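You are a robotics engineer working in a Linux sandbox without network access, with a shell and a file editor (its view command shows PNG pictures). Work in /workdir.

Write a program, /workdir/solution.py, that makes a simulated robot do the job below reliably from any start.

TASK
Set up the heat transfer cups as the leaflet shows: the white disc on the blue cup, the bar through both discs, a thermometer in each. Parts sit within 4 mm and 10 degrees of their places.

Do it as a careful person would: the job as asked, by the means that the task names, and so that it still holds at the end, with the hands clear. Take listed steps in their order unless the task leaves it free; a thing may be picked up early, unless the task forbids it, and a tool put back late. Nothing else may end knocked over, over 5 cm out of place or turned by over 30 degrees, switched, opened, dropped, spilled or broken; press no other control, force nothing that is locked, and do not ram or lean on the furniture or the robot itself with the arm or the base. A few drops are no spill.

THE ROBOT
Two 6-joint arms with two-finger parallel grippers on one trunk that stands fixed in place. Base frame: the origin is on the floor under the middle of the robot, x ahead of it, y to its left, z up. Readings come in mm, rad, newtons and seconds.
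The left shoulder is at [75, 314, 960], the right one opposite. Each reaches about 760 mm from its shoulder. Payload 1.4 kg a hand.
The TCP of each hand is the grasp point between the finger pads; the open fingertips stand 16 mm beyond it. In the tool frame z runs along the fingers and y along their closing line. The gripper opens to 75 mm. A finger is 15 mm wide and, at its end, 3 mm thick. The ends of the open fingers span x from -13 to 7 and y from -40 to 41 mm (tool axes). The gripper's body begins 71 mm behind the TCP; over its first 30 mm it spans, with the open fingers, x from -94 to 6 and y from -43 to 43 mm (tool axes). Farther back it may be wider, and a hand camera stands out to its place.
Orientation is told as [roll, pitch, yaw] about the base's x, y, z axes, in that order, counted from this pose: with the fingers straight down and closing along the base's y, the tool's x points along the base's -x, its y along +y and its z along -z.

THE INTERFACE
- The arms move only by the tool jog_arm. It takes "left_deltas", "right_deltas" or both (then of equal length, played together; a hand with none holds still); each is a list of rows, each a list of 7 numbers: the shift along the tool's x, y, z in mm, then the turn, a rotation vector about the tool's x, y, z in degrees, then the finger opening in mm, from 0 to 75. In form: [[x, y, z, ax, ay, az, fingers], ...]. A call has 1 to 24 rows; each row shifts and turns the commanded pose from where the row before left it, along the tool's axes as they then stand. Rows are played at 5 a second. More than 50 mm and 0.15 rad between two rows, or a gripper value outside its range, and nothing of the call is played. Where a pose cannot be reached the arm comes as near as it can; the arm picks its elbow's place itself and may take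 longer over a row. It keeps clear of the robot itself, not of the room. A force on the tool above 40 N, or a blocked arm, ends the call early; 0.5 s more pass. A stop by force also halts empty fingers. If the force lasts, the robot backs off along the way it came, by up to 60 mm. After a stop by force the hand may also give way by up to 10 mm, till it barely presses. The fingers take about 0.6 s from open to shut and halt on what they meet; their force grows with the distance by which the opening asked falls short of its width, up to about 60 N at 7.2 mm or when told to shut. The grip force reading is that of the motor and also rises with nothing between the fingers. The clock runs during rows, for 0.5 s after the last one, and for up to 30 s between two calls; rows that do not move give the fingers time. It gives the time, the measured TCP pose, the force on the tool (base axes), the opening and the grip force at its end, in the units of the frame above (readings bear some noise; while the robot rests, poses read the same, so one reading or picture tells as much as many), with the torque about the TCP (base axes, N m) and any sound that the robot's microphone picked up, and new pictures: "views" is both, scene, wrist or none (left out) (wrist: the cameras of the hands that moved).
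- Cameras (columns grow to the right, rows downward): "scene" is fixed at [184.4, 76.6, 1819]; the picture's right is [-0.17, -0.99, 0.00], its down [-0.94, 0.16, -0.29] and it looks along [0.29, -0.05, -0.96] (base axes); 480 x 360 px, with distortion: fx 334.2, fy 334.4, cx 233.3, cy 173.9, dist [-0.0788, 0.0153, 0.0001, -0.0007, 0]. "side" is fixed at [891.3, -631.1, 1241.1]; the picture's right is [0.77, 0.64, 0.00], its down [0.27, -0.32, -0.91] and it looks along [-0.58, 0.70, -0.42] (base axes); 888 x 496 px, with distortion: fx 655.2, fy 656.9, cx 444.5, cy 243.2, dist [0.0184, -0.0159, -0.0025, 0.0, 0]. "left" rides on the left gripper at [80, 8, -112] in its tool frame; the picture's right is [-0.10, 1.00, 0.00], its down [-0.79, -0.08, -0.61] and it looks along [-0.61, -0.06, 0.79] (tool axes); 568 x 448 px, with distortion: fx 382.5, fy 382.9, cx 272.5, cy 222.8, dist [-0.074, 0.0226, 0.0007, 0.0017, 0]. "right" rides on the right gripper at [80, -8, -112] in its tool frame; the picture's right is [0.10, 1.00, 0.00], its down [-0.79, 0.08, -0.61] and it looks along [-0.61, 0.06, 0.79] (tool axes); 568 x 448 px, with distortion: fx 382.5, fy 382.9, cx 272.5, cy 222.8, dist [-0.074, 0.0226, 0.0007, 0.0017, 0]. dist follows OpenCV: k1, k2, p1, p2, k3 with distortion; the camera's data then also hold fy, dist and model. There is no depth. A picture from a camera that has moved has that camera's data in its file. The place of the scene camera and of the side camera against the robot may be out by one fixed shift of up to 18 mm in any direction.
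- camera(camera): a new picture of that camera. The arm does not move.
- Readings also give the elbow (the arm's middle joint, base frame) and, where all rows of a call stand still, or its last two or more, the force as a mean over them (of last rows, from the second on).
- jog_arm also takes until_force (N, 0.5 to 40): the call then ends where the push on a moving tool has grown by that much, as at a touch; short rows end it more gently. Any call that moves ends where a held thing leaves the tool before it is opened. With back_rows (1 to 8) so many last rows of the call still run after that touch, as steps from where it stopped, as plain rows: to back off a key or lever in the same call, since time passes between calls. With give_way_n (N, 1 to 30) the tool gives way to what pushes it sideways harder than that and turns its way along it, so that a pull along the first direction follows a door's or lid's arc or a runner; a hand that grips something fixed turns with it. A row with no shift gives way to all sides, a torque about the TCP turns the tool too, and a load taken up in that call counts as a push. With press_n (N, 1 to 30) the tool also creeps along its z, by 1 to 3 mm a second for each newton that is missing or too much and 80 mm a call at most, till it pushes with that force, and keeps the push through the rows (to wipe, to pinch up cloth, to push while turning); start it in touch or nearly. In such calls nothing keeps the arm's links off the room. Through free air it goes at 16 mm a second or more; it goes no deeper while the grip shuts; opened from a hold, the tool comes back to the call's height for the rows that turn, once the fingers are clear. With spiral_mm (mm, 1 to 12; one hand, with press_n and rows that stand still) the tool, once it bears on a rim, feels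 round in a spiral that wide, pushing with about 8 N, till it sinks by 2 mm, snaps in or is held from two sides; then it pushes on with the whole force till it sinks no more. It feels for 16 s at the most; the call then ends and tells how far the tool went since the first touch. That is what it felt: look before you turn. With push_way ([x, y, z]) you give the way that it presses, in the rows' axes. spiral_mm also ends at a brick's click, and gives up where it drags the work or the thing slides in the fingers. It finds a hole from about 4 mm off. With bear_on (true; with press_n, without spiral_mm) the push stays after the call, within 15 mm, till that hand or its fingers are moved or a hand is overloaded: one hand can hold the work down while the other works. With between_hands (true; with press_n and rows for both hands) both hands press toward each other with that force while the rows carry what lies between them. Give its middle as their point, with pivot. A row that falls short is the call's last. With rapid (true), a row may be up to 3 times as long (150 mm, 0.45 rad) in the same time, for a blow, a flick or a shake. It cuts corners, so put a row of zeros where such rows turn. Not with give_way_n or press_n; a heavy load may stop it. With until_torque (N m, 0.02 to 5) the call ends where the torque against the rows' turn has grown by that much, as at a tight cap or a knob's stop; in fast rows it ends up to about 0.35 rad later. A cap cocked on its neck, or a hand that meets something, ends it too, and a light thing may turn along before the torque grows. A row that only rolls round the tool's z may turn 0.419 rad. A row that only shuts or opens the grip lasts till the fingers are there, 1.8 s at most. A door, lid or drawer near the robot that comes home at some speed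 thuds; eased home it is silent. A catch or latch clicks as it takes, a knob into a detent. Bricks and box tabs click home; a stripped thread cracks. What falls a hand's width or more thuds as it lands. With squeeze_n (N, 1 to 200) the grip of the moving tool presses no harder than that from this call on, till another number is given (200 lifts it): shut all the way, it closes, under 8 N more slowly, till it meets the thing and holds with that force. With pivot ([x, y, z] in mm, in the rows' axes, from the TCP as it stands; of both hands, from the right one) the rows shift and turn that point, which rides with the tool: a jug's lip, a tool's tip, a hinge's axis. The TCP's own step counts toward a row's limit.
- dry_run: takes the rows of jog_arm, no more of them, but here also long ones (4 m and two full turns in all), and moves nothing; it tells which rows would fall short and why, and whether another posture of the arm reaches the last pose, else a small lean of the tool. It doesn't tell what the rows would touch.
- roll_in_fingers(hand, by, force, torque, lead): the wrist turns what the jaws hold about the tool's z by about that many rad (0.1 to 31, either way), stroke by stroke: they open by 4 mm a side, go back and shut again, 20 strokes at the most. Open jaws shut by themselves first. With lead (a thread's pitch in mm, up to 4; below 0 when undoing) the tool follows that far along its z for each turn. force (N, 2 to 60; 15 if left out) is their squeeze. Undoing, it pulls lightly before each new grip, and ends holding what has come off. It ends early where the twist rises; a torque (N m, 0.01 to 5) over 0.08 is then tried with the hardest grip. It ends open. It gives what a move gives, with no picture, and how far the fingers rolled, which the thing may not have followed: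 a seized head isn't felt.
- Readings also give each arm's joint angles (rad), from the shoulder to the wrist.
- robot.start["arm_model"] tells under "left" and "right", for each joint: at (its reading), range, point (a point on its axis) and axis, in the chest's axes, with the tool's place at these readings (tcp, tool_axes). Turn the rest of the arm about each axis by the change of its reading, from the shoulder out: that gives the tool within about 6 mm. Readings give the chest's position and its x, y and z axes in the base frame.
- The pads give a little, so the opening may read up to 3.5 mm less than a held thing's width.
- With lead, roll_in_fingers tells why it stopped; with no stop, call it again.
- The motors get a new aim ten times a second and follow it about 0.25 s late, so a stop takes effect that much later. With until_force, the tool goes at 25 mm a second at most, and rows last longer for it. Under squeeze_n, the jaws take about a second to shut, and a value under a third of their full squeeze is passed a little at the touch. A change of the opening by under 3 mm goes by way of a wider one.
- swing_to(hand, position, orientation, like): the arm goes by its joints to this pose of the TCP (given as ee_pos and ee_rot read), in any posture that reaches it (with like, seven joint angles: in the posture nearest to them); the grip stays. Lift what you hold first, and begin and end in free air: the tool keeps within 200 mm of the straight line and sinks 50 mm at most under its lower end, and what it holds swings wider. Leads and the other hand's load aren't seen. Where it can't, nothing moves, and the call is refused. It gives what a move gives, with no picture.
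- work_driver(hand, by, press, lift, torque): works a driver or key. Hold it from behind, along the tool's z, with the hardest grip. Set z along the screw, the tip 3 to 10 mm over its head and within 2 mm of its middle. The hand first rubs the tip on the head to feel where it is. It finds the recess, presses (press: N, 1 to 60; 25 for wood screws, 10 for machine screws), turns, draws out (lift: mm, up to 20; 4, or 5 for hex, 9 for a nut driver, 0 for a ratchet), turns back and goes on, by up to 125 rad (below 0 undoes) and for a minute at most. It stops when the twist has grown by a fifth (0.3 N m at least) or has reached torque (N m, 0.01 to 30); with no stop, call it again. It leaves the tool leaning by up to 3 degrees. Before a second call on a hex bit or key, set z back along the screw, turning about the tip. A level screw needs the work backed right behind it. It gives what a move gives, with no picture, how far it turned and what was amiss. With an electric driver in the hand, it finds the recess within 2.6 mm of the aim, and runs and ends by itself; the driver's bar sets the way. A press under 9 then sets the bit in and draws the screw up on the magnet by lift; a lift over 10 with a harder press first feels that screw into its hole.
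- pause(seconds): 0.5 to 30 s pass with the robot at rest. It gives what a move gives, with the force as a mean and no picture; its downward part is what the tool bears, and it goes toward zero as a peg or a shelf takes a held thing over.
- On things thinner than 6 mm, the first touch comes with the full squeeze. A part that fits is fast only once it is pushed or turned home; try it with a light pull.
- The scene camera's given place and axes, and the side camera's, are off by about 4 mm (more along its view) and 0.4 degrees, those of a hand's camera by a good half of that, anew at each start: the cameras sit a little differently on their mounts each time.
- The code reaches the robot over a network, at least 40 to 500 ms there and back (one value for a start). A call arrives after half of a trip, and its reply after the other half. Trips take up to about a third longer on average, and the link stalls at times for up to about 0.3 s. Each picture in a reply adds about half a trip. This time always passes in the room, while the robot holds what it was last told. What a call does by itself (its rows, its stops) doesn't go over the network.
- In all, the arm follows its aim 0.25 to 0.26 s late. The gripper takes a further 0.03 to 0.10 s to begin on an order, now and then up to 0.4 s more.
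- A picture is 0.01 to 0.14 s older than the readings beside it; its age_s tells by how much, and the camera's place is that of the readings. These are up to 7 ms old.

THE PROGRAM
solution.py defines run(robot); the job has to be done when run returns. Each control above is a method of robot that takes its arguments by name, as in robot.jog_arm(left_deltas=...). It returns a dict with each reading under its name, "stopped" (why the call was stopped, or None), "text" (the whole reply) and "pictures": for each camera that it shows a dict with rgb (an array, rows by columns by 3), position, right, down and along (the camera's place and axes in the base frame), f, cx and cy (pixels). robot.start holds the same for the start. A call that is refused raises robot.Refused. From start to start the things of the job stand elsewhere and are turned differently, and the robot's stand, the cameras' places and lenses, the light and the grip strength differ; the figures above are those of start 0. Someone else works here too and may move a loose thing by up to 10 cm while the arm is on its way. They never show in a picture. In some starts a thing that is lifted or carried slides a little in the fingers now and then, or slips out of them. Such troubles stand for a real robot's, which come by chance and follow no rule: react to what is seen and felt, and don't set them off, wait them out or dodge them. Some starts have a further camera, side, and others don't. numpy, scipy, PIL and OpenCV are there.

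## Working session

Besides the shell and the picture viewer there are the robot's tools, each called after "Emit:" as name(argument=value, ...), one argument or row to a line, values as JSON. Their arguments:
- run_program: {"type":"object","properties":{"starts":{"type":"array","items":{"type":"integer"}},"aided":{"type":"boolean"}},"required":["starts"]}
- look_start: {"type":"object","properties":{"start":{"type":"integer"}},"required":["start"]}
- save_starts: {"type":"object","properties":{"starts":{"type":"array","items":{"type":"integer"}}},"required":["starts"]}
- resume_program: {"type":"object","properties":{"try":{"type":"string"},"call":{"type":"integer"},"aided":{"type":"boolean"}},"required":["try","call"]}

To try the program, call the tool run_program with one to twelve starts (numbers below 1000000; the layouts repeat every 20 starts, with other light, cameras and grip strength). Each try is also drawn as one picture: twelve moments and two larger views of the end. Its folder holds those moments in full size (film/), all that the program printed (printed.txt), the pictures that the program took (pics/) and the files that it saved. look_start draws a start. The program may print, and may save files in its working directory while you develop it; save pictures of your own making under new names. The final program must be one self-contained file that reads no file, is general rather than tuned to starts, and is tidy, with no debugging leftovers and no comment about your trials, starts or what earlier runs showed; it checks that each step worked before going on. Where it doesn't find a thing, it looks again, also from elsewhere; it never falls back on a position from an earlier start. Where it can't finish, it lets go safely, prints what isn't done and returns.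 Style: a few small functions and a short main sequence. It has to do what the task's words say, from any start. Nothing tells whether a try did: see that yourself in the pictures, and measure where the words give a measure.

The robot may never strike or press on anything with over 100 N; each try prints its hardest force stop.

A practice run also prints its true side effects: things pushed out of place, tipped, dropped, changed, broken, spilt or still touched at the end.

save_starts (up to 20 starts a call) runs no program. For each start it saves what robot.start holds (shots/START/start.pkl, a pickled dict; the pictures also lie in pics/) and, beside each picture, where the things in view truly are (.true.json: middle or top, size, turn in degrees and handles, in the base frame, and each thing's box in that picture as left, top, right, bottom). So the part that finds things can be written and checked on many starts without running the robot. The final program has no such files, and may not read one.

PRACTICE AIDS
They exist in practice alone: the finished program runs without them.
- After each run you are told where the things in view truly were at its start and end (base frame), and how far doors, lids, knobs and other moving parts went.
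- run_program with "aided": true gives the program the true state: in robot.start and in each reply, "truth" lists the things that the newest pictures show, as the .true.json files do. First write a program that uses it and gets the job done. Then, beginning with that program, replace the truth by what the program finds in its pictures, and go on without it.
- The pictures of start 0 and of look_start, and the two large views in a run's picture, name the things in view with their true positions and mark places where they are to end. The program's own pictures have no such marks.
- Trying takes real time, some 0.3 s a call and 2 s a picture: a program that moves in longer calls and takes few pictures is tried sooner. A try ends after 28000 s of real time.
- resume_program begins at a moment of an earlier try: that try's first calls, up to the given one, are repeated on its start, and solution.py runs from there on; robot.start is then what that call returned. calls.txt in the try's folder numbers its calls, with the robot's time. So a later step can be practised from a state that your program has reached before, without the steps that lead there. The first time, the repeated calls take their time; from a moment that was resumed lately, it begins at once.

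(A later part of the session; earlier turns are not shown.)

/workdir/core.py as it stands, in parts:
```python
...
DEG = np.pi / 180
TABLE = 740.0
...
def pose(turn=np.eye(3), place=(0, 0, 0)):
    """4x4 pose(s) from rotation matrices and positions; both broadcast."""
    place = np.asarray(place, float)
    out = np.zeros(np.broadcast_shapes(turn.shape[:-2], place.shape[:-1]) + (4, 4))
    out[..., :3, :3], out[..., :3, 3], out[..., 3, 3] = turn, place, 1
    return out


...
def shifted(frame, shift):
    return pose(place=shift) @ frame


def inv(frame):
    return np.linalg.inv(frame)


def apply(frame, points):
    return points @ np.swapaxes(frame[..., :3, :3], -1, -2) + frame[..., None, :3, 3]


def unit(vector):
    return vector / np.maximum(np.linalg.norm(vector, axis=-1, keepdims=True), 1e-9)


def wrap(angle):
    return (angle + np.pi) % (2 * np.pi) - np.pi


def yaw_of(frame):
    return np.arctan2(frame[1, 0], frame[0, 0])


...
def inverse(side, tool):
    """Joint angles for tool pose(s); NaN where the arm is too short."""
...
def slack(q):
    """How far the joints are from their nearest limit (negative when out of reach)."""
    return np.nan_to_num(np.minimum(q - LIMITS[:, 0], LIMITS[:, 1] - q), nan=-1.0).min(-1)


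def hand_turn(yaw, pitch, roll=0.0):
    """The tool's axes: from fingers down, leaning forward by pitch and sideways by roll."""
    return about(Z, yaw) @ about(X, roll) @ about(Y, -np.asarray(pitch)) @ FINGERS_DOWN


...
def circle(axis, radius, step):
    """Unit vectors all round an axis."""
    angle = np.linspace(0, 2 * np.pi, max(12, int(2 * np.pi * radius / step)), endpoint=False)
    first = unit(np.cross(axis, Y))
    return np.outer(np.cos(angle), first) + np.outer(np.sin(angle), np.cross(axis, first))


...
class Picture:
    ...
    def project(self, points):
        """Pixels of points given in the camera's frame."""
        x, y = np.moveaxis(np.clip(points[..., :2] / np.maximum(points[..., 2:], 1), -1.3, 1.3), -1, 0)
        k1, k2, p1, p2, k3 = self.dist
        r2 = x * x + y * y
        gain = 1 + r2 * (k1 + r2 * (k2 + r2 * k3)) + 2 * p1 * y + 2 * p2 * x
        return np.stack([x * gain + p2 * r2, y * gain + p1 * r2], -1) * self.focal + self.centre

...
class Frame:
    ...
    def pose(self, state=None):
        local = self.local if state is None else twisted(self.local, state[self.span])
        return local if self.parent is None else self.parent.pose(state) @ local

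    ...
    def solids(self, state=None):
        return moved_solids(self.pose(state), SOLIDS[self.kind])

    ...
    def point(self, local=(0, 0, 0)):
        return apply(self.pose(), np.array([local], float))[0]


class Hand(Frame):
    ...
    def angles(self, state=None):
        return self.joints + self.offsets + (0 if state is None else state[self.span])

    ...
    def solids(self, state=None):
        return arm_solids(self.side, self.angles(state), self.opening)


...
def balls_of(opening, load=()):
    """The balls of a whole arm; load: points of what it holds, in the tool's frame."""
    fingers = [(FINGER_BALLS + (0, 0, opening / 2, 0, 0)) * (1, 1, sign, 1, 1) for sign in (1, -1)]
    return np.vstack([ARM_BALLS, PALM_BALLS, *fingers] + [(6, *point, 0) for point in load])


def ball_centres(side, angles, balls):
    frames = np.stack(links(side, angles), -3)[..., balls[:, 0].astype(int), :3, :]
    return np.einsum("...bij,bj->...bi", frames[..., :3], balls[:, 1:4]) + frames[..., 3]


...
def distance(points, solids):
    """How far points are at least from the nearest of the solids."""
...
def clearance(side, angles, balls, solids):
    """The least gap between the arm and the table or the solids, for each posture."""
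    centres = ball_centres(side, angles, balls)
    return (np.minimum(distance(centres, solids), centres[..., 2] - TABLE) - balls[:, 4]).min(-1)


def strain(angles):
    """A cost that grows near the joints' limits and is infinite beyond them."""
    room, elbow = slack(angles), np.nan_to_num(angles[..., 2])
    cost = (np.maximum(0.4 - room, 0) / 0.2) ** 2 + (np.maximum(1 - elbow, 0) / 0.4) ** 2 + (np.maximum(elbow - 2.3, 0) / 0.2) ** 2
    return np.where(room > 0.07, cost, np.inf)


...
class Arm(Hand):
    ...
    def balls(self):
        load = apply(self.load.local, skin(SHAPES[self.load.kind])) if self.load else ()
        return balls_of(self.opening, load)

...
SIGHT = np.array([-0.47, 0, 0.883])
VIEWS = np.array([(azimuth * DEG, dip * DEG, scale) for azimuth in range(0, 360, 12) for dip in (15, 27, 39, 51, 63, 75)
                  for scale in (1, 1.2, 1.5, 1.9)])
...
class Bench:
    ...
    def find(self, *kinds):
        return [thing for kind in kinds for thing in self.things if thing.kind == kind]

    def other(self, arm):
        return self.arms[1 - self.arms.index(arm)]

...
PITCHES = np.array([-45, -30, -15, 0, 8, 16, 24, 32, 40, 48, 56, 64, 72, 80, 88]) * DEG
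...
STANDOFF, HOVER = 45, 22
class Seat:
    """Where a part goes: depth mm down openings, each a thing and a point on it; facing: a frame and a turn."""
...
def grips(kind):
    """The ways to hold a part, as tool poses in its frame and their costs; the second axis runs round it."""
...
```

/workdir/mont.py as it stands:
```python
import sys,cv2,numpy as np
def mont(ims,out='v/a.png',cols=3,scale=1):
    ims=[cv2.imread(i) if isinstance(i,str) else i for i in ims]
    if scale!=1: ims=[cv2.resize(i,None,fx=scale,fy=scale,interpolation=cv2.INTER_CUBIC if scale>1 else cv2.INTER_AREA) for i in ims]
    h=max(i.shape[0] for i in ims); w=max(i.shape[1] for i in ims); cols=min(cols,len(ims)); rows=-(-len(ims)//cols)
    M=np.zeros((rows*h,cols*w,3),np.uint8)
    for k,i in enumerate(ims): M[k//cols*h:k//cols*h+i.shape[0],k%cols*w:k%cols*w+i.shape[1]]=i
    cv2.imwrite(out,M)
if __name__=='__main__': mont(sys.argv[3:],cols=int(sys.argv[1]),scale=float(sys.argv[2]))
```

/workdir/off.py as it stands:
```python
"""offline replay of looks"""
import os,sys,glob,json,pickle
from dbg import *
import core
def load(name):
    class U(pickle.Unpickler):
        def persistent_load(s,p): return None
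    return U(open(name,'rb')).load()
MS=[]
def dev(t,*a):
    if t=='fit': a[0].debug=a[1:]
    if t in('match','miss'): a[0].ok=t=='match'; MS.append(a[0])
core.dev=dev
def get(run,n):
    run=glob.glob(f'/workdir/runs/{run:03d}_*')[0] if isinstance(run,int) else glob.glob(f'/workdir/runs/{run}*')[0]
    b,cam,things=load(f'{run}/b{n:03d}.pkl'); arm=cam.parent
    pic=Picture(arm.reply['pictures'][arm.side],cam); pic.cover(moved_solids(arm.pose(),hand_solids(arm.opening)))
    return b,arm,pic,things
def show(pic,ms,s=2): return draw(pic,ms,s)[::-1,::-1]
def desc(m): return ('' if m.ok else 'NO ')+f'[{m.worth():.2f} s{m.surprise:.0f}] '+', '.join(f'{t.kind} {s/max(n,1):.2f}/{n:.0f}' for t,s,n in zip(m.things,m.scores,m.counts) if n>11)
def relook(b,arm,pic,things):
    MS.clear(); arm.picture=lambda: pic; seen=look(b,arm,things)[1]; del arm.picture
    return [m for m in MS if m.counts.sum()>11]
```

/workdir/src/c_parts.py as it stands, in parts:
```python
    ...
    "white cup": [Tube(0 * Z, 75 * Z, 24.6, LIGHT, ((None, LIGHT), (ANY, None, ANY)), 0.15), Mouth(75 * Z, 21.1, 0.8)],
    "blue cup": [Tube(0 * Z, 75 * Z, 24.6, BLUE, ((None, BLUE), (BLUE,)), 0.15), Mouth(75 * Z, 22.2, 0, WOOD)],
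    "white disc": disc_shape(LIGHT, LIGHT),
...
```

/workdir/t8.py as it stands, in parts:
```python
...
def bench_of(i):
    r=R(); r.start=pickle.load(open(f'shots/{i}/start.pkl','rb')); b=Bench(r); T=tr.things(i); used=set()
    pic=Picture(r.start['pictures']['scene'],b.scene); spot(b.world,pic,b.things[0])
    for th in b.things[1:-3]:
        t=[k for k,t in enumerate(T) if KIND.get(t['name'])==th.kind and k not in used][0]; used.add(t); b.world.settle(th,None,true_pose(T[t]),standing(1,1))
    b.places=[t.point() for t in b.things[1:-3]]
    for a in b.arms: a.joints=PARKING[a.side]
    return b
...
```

```bash
cd /workdir && python mont.py 3 0.45 runs/014_start20/o103.jpg runs/014_start20/o104.jpg runs/014_start20/o106.jpg runs/014_start30/o088.jpg runs/014_start30/o089.jpg runs/014_start20/o091.jpg; tail -42 runs/014_start21/log.txt | cut -c1-200 | head -12; grep -E 'PLAN|grip' runs/014_start35/log.txt | tail -2
```

```text
pic 66 c286 t676 left [0.65 s3] bli 0.72/175 | [0.66 s1] bli 0.72/175
  grip c293 opening 56.9 force 30.4 point [-3.7 -0.4  9.3]
pic 67 c295 t694 left [0.50 s1] bli 0.54/203
pic 68 c298 t705 left [0.77 s12] hol 0.76/163,whi 0.93/170,sle 0.74/94 | [0.64 s0] bli 0.69/204
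pic 69 c301 t711 left [0.78 s11] hol 0.79/167,whi 0.91/181,sle 0.74/102 | [0.65 s0] bli 0.70/204
TROUBLE c301 the right hand finds no place to look from @ ['put_in:1485', 'line_up:1447', 'watch:1428', 'vantage:1089']
pic 70 c304 t716 left [0.79 s4] hol 0.78/168,whi 0.92/182,sle 0.74/102 | [0.65 s0] bli 0.70/204
pic 71 c306 t719 left [0.80 s4] hol 0.77/172,whi 0.93/152,sle 0.82/99 | NO[0.25 s3] sle 0.39/30 | [0.70 s0] bli 0.76/204
pic 72 c309 t725 left [0.80 s3] hol 0.78/165,whi 0.92/183,sle 0.75/100 | [0.65 s0] bli 0.70/204
TROUBLE c309 the right hand finds no place to look from @ ['put_in:1485', 'line_up:1447', 'watch:1428', 'vantage:1089']
pic 73 c312 t729 left [0.81 s1] hol 0.78/166,whi 0.93/181,sle 0.77/101 | [0.67 s0] bli 0.72/204
pic 74 c314 t734 left [0.78 s9] hol 0.75/174,whi 0.92/156,sle 0.80/96 | [0.71 s0] bli 0.76/204
PLAN white disc [ 324.3 -244.9  740. ] yaw 113 left pitch 40 cost 4.1 direct
  grip c297 opening 56.8 force 26.3 point [-3.1 -1.  11.1]
```

View /workdir/v/a.png

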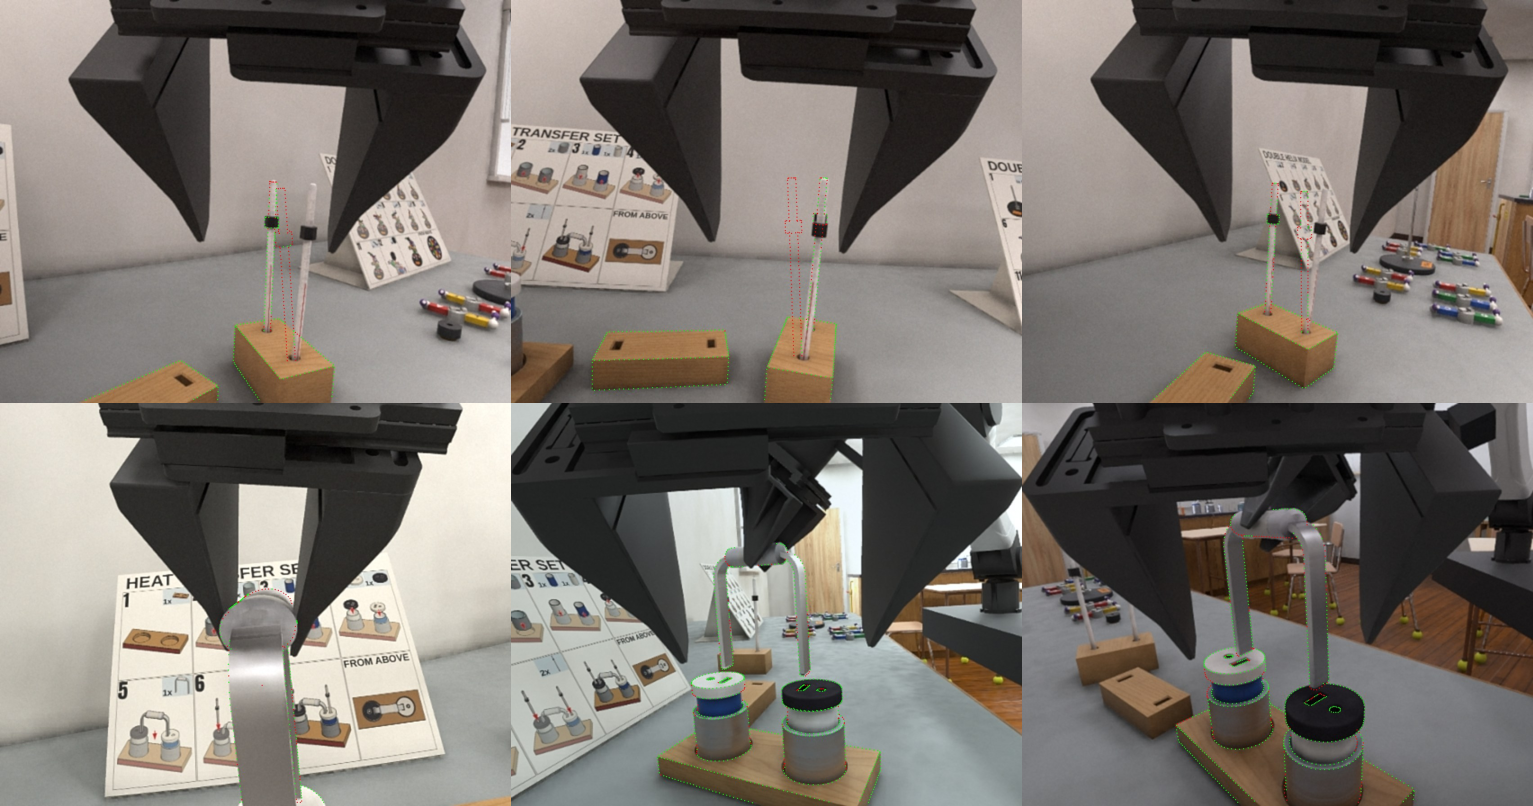

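```bash
cd /workdir && grep -n ' the 0\|,the 0' runs/014_start20/log.txt | head -12 | sed 's/.*\(pic [0-9]*\).*|\( [^|]*blo[^|]*\)/\1\2/' | cut -c1-220; grep -E '^pic [0-9]+' runs/014_start20/log.txt | head -6 | cut -c1-220
```

```text
pic 32 [0.73 s3] blo 0.84/101,the 0.79/25 | [0.34 s14] the 0.72/19 | [0.76 s1] blc 0.84/163
pic 34 [0.67 s1] blo 0.88/37,the 0.72/58 | NO[0.03 s0] the 0.03/59 | [0.75 s1] blc 0.84/143
pic 84 [0.82 s2] blo 0.91/142,the 0.84/49 | NO[0.08 s2] the 0.10/83
pic 86 [0.81 s3] blo 0.91/144,the 0.83/73 | NO[0.08 s5] the 0.11/105
pic 103 [0.66 s33] blo 0.90/112,the 0.70/96 | NO[0.12 s8] the 0.17/115
pic 104 [0.63 s12] blo 0.93/91,the 0.53/101 | NO[0.05 s0] the 0.06/118
pic 105 [0.69 s14] blo 0.89/117,the 0.63/88 | NO[0.11 s24] the 0.24/92
pic 106 [0.64 s26] blo 0.91/120,the 0.58/88 | NO[0.20 s2] the 0.24/96
pic 107 [0.69 s11] blo 0.91/122,the 0.59/88 | NO[0.23 s4] the 0.28/96
pic 108 [0.76 s11] blo 0.91/125,the 0.75/89 | NO[0.13 s1] the 0.15/111
pic 109 [0.63 s7] blo 0.93/92,the 0.48/99 | NO[0.06 s3] the 0.08/110
pic 110 [0.73 s6] blo 0.91/120,the 0.64/88 | NO[0.20 s19] the 0.32/99
pic 1 c5 t14 scene [0.71 s1] lea 0.85/79 | [0.80 s6] hol 0.94/114 | [0.53 s0] sta 0.75/35 | [0.65 s0] blo 0.87/45 | [0.44 s0] blc 0.61/38 | [0.54 s0] whi 0.70/50 | [0.39 s0] bli 0.54/38 | [0.61 s0] sle 0.81/48 | [0.56 s0
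pic 2 c8 t29 left [0.90 s0] hol 0.93/471 | [0.61 s0] whi 0.99/24
pic 3 c14 t54 right [0.87 s0] hol 0.90/482
pic 4 c20 t78 left [0.52 s2] whi 0.61/91 | [0.77 s1] whi 0.90/93 | [0.71 s5] sle 0.78/207
pic 5 c23 t86 left [0.68 s4] sle 0.74/274
pic 6 c29 t98 left [0.71 s1] whi 0.94/46 | [0.72 s0] whi 0.94/47 | [0.61 s2] sle 0.65/302
```

```bash
cd /workdir && export OMP_NUM_THREADS=1 OPENBLAS_NUM_THREADS=1 && cat > /tmp/p.py <<'EOF'
import sys; sys.path.insert(0,'/workdir')
from off import *
def feas(b,arm,points,span,solids):
    az,dips,sc=VIEWS.T
    turns = hand_turn(az, np.arccos(-SIGHT[0]) - dips)
    eyes = np.mean(points, axis=0) - span * sc[:, None] * (turns @ SIGHT)
    ang = inverse(arm.side, pose(turns, eyes - turns @ arm.camera.local[:3, 3]))
    c=strain(ang-arm.offsets); f=np.isfinite(c)
    g=clearance(arm.side,ang[f],arm.balls(),solids)
    for a in np.unique(az[f]):
        k=az[f]==a; print(f'{a/DEG:.0f}',[f'{d/DEG:.0f}/{s}:{cc:.0f},{gg:.0f}' for d,s,cc,gg in zip(dips[f][k],sc[f][k],c[f][k],g[k])])
for run,n in (('014_start21',69),('014_start30',90)):
    b,arm,pic,things=get(run,n); part=arm.load; h=b.other(arm); p=part.point()
    print(run,p,arm.pose()[:3,2],arm.angles(),arm.camera.point())
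    feas(b,h,[p],190,b.world.solids(but=[h]))
b=load('runs/014_start35/fail.pkl'); arm=b.arms[0]; part=arm.load; steps=load('runs/014_start35/step4.pkl')[1]
seat=Seat([(b.find('blue cup')[0],75*Z)],7.6,(b.holder,np.pi)); T=seat.pose()@inv(part.local)
a=inverse(arm.side, np.array([T, T @ pose(place=-STANDOFF * Z), shifted(T, 30 * Z)])); print(a-arm.offsets,slack(a-arm.offsets),clearance(arm.side,a,balls_of(75),b.world.solids(but=[part,*b.arms])))
EOF
python /tmp/p.py
```

```text
014_start21 [456.32 153.61 842.43] [ 0.32  0.36 -0.88] [-0.64  0.59  1.69  0.82  0.5   1.63] [ 471.15  159.77 1003.63]
0 ['15/1.0:0,-35', '15/1.2:0,-27', '15/1.5:0,-4', '15/1.9:0,-51', '27/1.2:5,-61', '27/1.5:1,-57', '27/1.9:2,-55']
12 ['15/1.0:0,-38', '15/1.2:0,-27', '15/1.5:0,-10', '15/1.9:0,-3', '27/1.0:0,-66', '27/1.2:0,-59', '27/1.5:0,-56', '27/1.9:0,-38']
24 ['15/1.0:0,-37', '15/1.2:0,-43', '15/1.5:0,-27', '15/1.9:0,21', '27/1.0:0,-75', '27/1.2:0,-76', '27/1.5:0,-58', '27/1.9:0,-38', '39/1.5:1,-69', '39/1.9:0,-53']
36 ['15/1.0:0,-51', '15/1.2:0,-58', '15/1.5:0,-34', '15/1.9:0,18', '27/1.0:0,-56', '27/1.2:0,-64', '27/1.5:0,-79', '27/1.9:0,-19', '39/1.2:3,-37', '39/1.5:0,-65', '39/1.9:0,-51']
48 ['15/1.0:0,-69', '15/1.2:0,-74', '15/1.5:0,-41', '15/1.9:0,18', '27/1.0:0,-61', '27/1.2:0,-71', '27/1.5:0,-52', '27/1.9:0,-10', '39/1.2:1,-42', '39/1.5:0,-65', '39/1.9:0,-54']
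60 ['15/1.0:0,-64', '15/1.2:0,-56', '15/1.5:0,-54', '15/1.9:0,9', '27/1.0:0,-55', '27/1.2:0,-66', '27/1.5:0,-56', '27/1.9:0,-11', '39/1.2:1,-41', '39/1.5:0,-62', '39/1.9:0,-30']
72 ['15/1.0:0,-70', '15/1.2:0,-73', '15/1.5:0,-50', '15/1.9:0,14', '27/1.0:0,-49', '27/1.2:0,-58', '27/1.5:0,-59', '27/1.9:0,-10', '39/1.2:5,-42', '39/1.5:0,-59', '39/1.9:0,-36']
84 ['15/1.0:0,-65', '15/1.2:0,-67', '15/1.5:0,-47', '15/1.9:0,12', '27/1.0:0,-37', '27/1.2:0,-52', '27/1.5:0,-47', '27/1.9:0,0', '39/1.5:3,-42', '39/1.9:2,-25']
96 ['15/1.0:0,-46', '15/1.2:0,-51', '15/1.5:0,-52', '15/1.9:0,18', '27/1.0:2,-36', '27/1.2:0,-53', '27/1.5:0,-58', '27/1.9:0,4']
108 ['15/1.0:2,-28', '15/1.2:1,-36', '15/1.5:2,-33']
014_start30 [484.5    7.63 852.32] [ 0.71 -0.17 -0.69] [ 0.77  0.59  1.22  0.81 -0.66  1.09] [349.18  50.45 990.43]
0 ['15/1.0:0,-26', '15/1.2:0,-17', '15/1.5:0,-22', '15/1.9:0,38', '27/1.0:0,-65', '27/1.2:0,-42', '27/1.5:0,-26', '27/1.9:0,-18', '39/1.0:0,-53', '39/1.2:0,-77', '39/1.5:0,-74', '39/1.9:0,-72']
12 ['15/1.0:0,-28', '15/1.2:0,-20', '15/1.5:0,4', '15/1.9:0,15', '27/1.0:0,-55', '27/1.2:0,-42', '27/1.5:0,-44', '27/1.9:0,-34', '39/1.0:0,-56', '39/1.2:0,-64', '39/1.5:0,-61', '39/1.9:3,-61']
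24 ['15/1.0:0,-21', '15/1.2:0,-14', '15/1.5:0,-7', '15/1.9:2,-28', '27/1.0:0,-44', '27/1.2:0,-40', '27/1.5:0,-56', '39/1.0:1,-69', '39/1.2:1,-57']
36 ['15/1.0:0,-27', '15/1.2:2,-17', '27/1.0:2,-54']
84 ['75/1.0:2,-23']
216 ['75/1.0:2,-64']
252 ['15/1.0:1,-0', '15/1.2:3,8', '27/1.0:1,-29', '27/1.2:3,-9', '39/1.0:3,-45']
264 ['15/1.0:0,-11', '15/1.2:0,9', '15/1.5:0,43', '27/1.0:0,-28', '27/1.2:0,-20', '27/1.5:1,20', '39/1.0:0,-41', '39/1.2:1,-30']
276 ['15/1.0:0,-8', '15/1.2:0,2', '15/1.5:0,32', '15/1.9:0,65', '27/1.0:0,-26', '27/1.2:0,-24', '27/1.5:0,2', '27/1.9:0,63', '39/1.0:0,-51', '39/1.2:0,-33', '39/1.5:0,-18']
288 ['15/1.0:0,-15', '15/1.2:0,-4', '15/1.5:0,28', '15/1.9:0,66', '27/1.0:0,-33', '27/1.2:0,-22', '27/1.5:0,-4', '27/1.9:0,40', '39/1.0:0,-63', '39/1.2:0,-43', '39/1.5:0,-17', '39/1.9:1,-6', '51/1.0:3,-78', '51/1.2:3,-49']
300 ['15/1.0:0,-16', '15/1.2:0,-0', '15/1.5:0,3', '15/1.9:0,60', '27/1.0:0,-37', '27/1.2:0,-32', '27/1.5:0,-4', '27/1.9:0,36', '39/1.0:0,-74', '39/1.2:0,-61', '39/1.5:0,-40', '39/1.9:0,-15', '51/1.0:3,-76', '51/1.2:2,-51', '51/1.5:3,-66']
312 ['15/1.0:0,-27', '15/1.2:0,-23', '15/1.5:0,-20', '15/1.9:1,36', '27/1.0:0,-44', '27/1.2:0,-48', '27/1.5:0,-32', '27/1.9:0,24', '39/1.0:0,-81', '39/1.2:0,-75', '39/1.5:0,-70', '39/1.9:0,-19', '51/1.0:2,-76', '51/1.2:2,-52', '51/1.5:2,-76']
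324 ['15/1.0:0,-30', '15/1.2:0,-35', '15/1.5:0,-23', '15/1.9:1,32', '27/1.0:0,-53', '27/1.2:0,-56', '27/1.5:0,-37', '27/1.9:0,15', '39/1.0:0,-81', '39/1.2:0,-78', '39/1.5:0,-88', '39/1.9:0,-24', '51/1.0:3,-76', '51/1.2:2,-53', '51/1.5:2,-78']
336 ['15/1.0:0,-49', '15/1.2:0,-48', '15/1.5:0,-23', '15/1.9:1,34', '27/1.0:0,-63', '27/1.2:0,-78', '27/1.5:0,-44', '27/1.9:0,18', '39/1.0:0,-74', '39/1.2:0,-67', '39/1.5:0,-68', '39/1.9:0,-39', '51/1.0:3,-78', '51/1.2:2,-53', '51/1.5:2,-66']
348 ['15/1.0:0,-47', '15/1.2:0,-32', '15/1.5:0,-25', '15/1.9:0,30', '27/1.0:0,-65', '27/1.2:0,-69', '27/1.5:0,-43', '27/1.9:0,-10', '39/1.0:0,-65', '39/1.2:0,-65', '39/1.5:0,-65', '39/1.9:0,-61', '51/1.2:3,-52']
[[-0.42  0.83  1.24  1.25  0.7  -1.93]
 [-0.49  0.85  1.07  1.45  0.69 -2.01]
 [-0.42  0.8   1.17  1.35  0.7  -1.93]] [0.13 0.05 0.13] [ 8.63 29.83 25.72]
```

```bash
cd /workdir && export OMP_NUM_THREADS=1 OPENBLAS_NUM_THREADS=1 && cat > /tmp/p.py <<'EOF'
import sys; sys.path.insert(0,'/workdir')
from t8 import *
for L,kind in ((7,'white disc'),):
    b=bench_of(L); print([(t.kind,t.point()[:2].round(),round(yaw_of(t.pose())/DEG)) for t in b.things])
    part=b.find(kind)[0]; tools,costs=grips(kind); arm=b.arms[1]
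    T=part.pose()@tools; ang=inverse(arm.side,np.array([T,T@pose(place=-STANDOFF*Z),shifted(T,35*Z)])); c=strain(ang).max(0)
    balls=balls_of(75); S=b.world.solids(but=[part,*b.arms])
    for i,j in zip(*np.where(np.isfinite(c))):
        cen=ball_centres(arm.side,ang[:,i,j],balls); g=np.minimum(distance(cen,S),cen[...,2]-TABLE)-balls[:,4]; k=np.unravel_index(g.argmin(),g.shape)
        if g.min()>-22: print(f'pitch {PITCHES[i]/DEG:.0f} yaw {wrap(j*15*DEG+yaw_of(part.pose()))/DEG:.0f} strain {c[i,j]:.1f} gap {g.min():.0f} stage {k[0]} ball {balls[k[1]]} at {cen[k].round()}')
b=bench_of(8); print([(t.kind,t.point()[:2].round(),round(yaw_of(t.pose())/DEG)) for t in b.things])
EOF
python /tmp/p.py; python mont.py 2 1.5 shots/7/pics/*scene.png shots/8/pics/*scene.png
```

```text
[('leaflet', array([791., -22.]), -85), ('holder', array([456., -38.]), 152), ('stand', array([ 599., -229.]), -80), ('block', array([ 534., -349.]), -93), ('blue cup', array([ 363., -344.]), 161), ('white disc', array([ 733., -327.]), -106), ('black disc', array([398., 121.]), -5), ('sleeve', array([587., 114.]), 14), ('sleeve', array([397., 297.]), -120), ('white cup', array([552., 240.]), 51), ('bar', array([ 599., -229.]), -80), ('thermometer', array([ 566., -351.]), -93), ('thermometer', array([ 502., -347.]), -93)]
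pitch 48 yaw -16 strain 0.4 gap -19 stage 0 ball [   6.   80.    0. -112.   24.] at [ 592. -287.  775.]
pitch 56 yaw 29 strain 0.2 gap -18 stage 0 ball [  2. 180.   0.  60.  42.] at [ 516. -370.  971.]
[('leaflet', array([760.,  72.]), -94), ('holder', array([485., 343.]), -90), ('stand', array([483., -76.]), -75), ('block', array([ 582., -286.]), -74), ('blue cup', array([ 574., -129.]), -88), ('white disc', array([ 590., -395.]), -130), ('black disc', array([308., 123.]), 178), ('sleeve', array([231., 246.]), 114), ('sleeve', array([369., 309.]), -18), ('white cup', array([498.,  77.]), -46), ('bar', array([483., -76.]), -75), ('thermometer', array([ 613., -278.]), -74), ('thermometer', array([ 552., -295.]), -74)]
```

View /workdir/v/a.png

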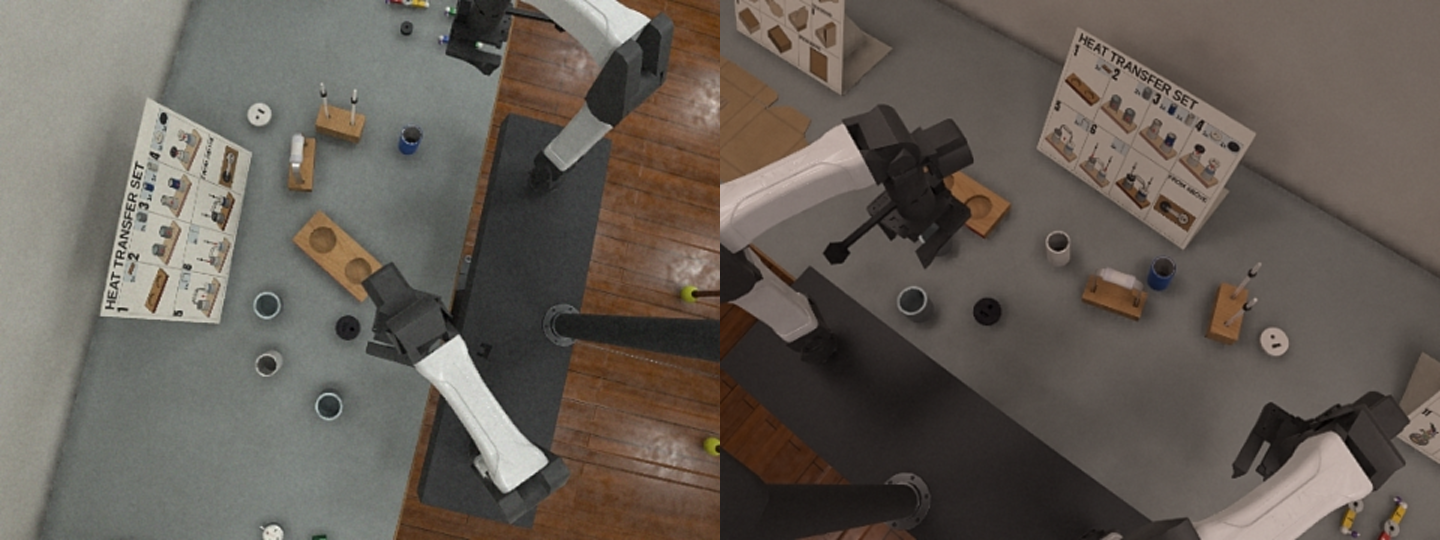

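```bash
cd /workdir && export OMP_NUM_THREADS=1 OPENBLAS_NUM_THREADS=1 && cat > /tmp/p.py <<'EOF'
import sys; sys.path.insert(0,'/workdir')
from t8 import *
b=bench_of(7); part=b.find('white disc')[0]; arm=b.arms[1]; res=[]
balls=balls_of(75); S=b.world.solids(but=[part,*b.arms])
for depth,xo in ((10,3),(12,7)):
  for p in range(40,58,2):
    for y in range(-24,40,3):
        T=pose(hand_turn(y*DEG,p*DEG),part.point(15*Z))@pose(place=(xo,0,-depth))
        ang=inverse(arm.side,np.array([T,T@pose(place=-25*Z),shifted(T,(-10,0,35))])); c=strain(ang).max(0)
        if np.isfinite(c):
            cen=ball_centres(arm.side,ang,balls); g=np.minimum(distance(cen,S),cen[...,2]-TABLE)-balls[:,4]; g[:,balls[:,4]<15]=99
            gg=g.min(0); k=gg.argsort()[:3]
            res.append((gg.min(),f'd{depth} p{p} y{y} strain {c:.1f} elbow {ang[0,2]:.2f} '+' '.join(f'{gg[i]:.0f}@{g[:,i].argmin()}{balls[i,:4].astype(int)}' for i in k)))
for r in sorted(res)[::-1][:12]: print(r[1])
EOF
python /tmp/p.py
cat > armv.py <<'EOF'
import sys; sys.path.insert(0,'/workdir')
from off import *
def armview(run,n,s=2):
    b,arm,pic,things=get(run,n); relook(b,arm,pic,things); o=b.other(arm)
    im=cv2.resize((255*(pic.rgb[...,::-1]/255)**.6).astype(np.uint8),None,fx=s,fy=s,interpolation=cv2.INTER_CUBIC)
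    B=balls_of(o.opening); C=apply(inv(pic.camera.pose()),ball_centres(o.side,o.angles(),B))
    for c,bl in zip(C,B):
        if c[2]<40: continue
        ax=unit(c); d=np.linalg.norm(c); a=np.arcsin(min(1,bl[4]/d)); P=pic.project(100*(np.cos(a)*ax+np.sin(a)*circle(ax,40,2*np.pi)))
        cv2.polylines(im,[np.round(P*s).astype(np.int32)],True,{1:(255,0,0),2:(0,200,0),3:(0,0,255),4:(0,255,255),6:(255,0,255)}[int(bl[0])],1)
    return im[::-1,::-1]
if __name__=='__main__': mont([armview(sys.argv[i],int(sys.argv[i+1])) for i in range(1,len(sys.argv),2)],cols=2,scale=.75)
EOF
python armv.py 013_start23 41 014_start25 79
```

```text
d12 p42 y-9 strain 3.1 elbow 0.46 -5@0[   6   80    0 -112] -3@1[  2 245   0  60] 2@0[  2 180   0  60]
d12 p54 y36 strain 2.2 elbow 0.51 -6@0[   6   80    0 -112] -6@0[  2 245   0  60] -6@0[  2 180   0  60]
d10 p54 y36 strain 3.7 elbow 0.43 -7@2[  2 245   0  60] -7@0[  2 180   0  60] -4@0[   6   80    0 -112]
d12 p42 y-12 strain 3.9 elbow 0.41 -8@0[   6   80    0 -112] 3@1[  2 245   0  60] 5@0[  2 180   0  60]
d10 p44 y-9 strain 1.7 elbow 0.55 -8@0[   6   80    0 -112] -3@1[  2 245   0  60] 1@0[  2 180   0  60]
d10 p44 y-12 strain 2.1 elbow 0.52 -8@0[   6   80    0 -112] 2@1[  2 245   0  60] 5@0[  2 180   0  60]
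d10 p56 y36 strain 1.4 elbow 0.57 -10@0[   6   80    0 -112] -7@0[  2 245   0  60] -6@0[  2 180   0  60]
d12 p44 y-9 strain 0.8 elbow 0.64 -10@0[   6   80    0 -112] -4@1[  2 245   0  60] 1@0[  2 180   0  60]
d12 p44 y-12 strain 1.0 elbow 0.62 -10@0[   6   80    0 -112] 2@1[  2 245   0  60] 3@0[  2 180   0  60]
d10 p52 y33 strain 3.3 elbow 0.45 -11@0[  2 180   0  60] -9@0[  2 245   0  60] 1@0[   6   80    0 -112]
d12 p52 y33 strain 1.9 elbow 0.54 -11@0[  2 180   0  60] -9@0[  2 245   0  60] -1@0[   6   80    0 -112]
d12 p54 y33 strain 0.8 elbow 0.65 -11@2[  2 245   0  60] -11@0[  2 180   0  60] -6@0[   6   80    0 -112]
```

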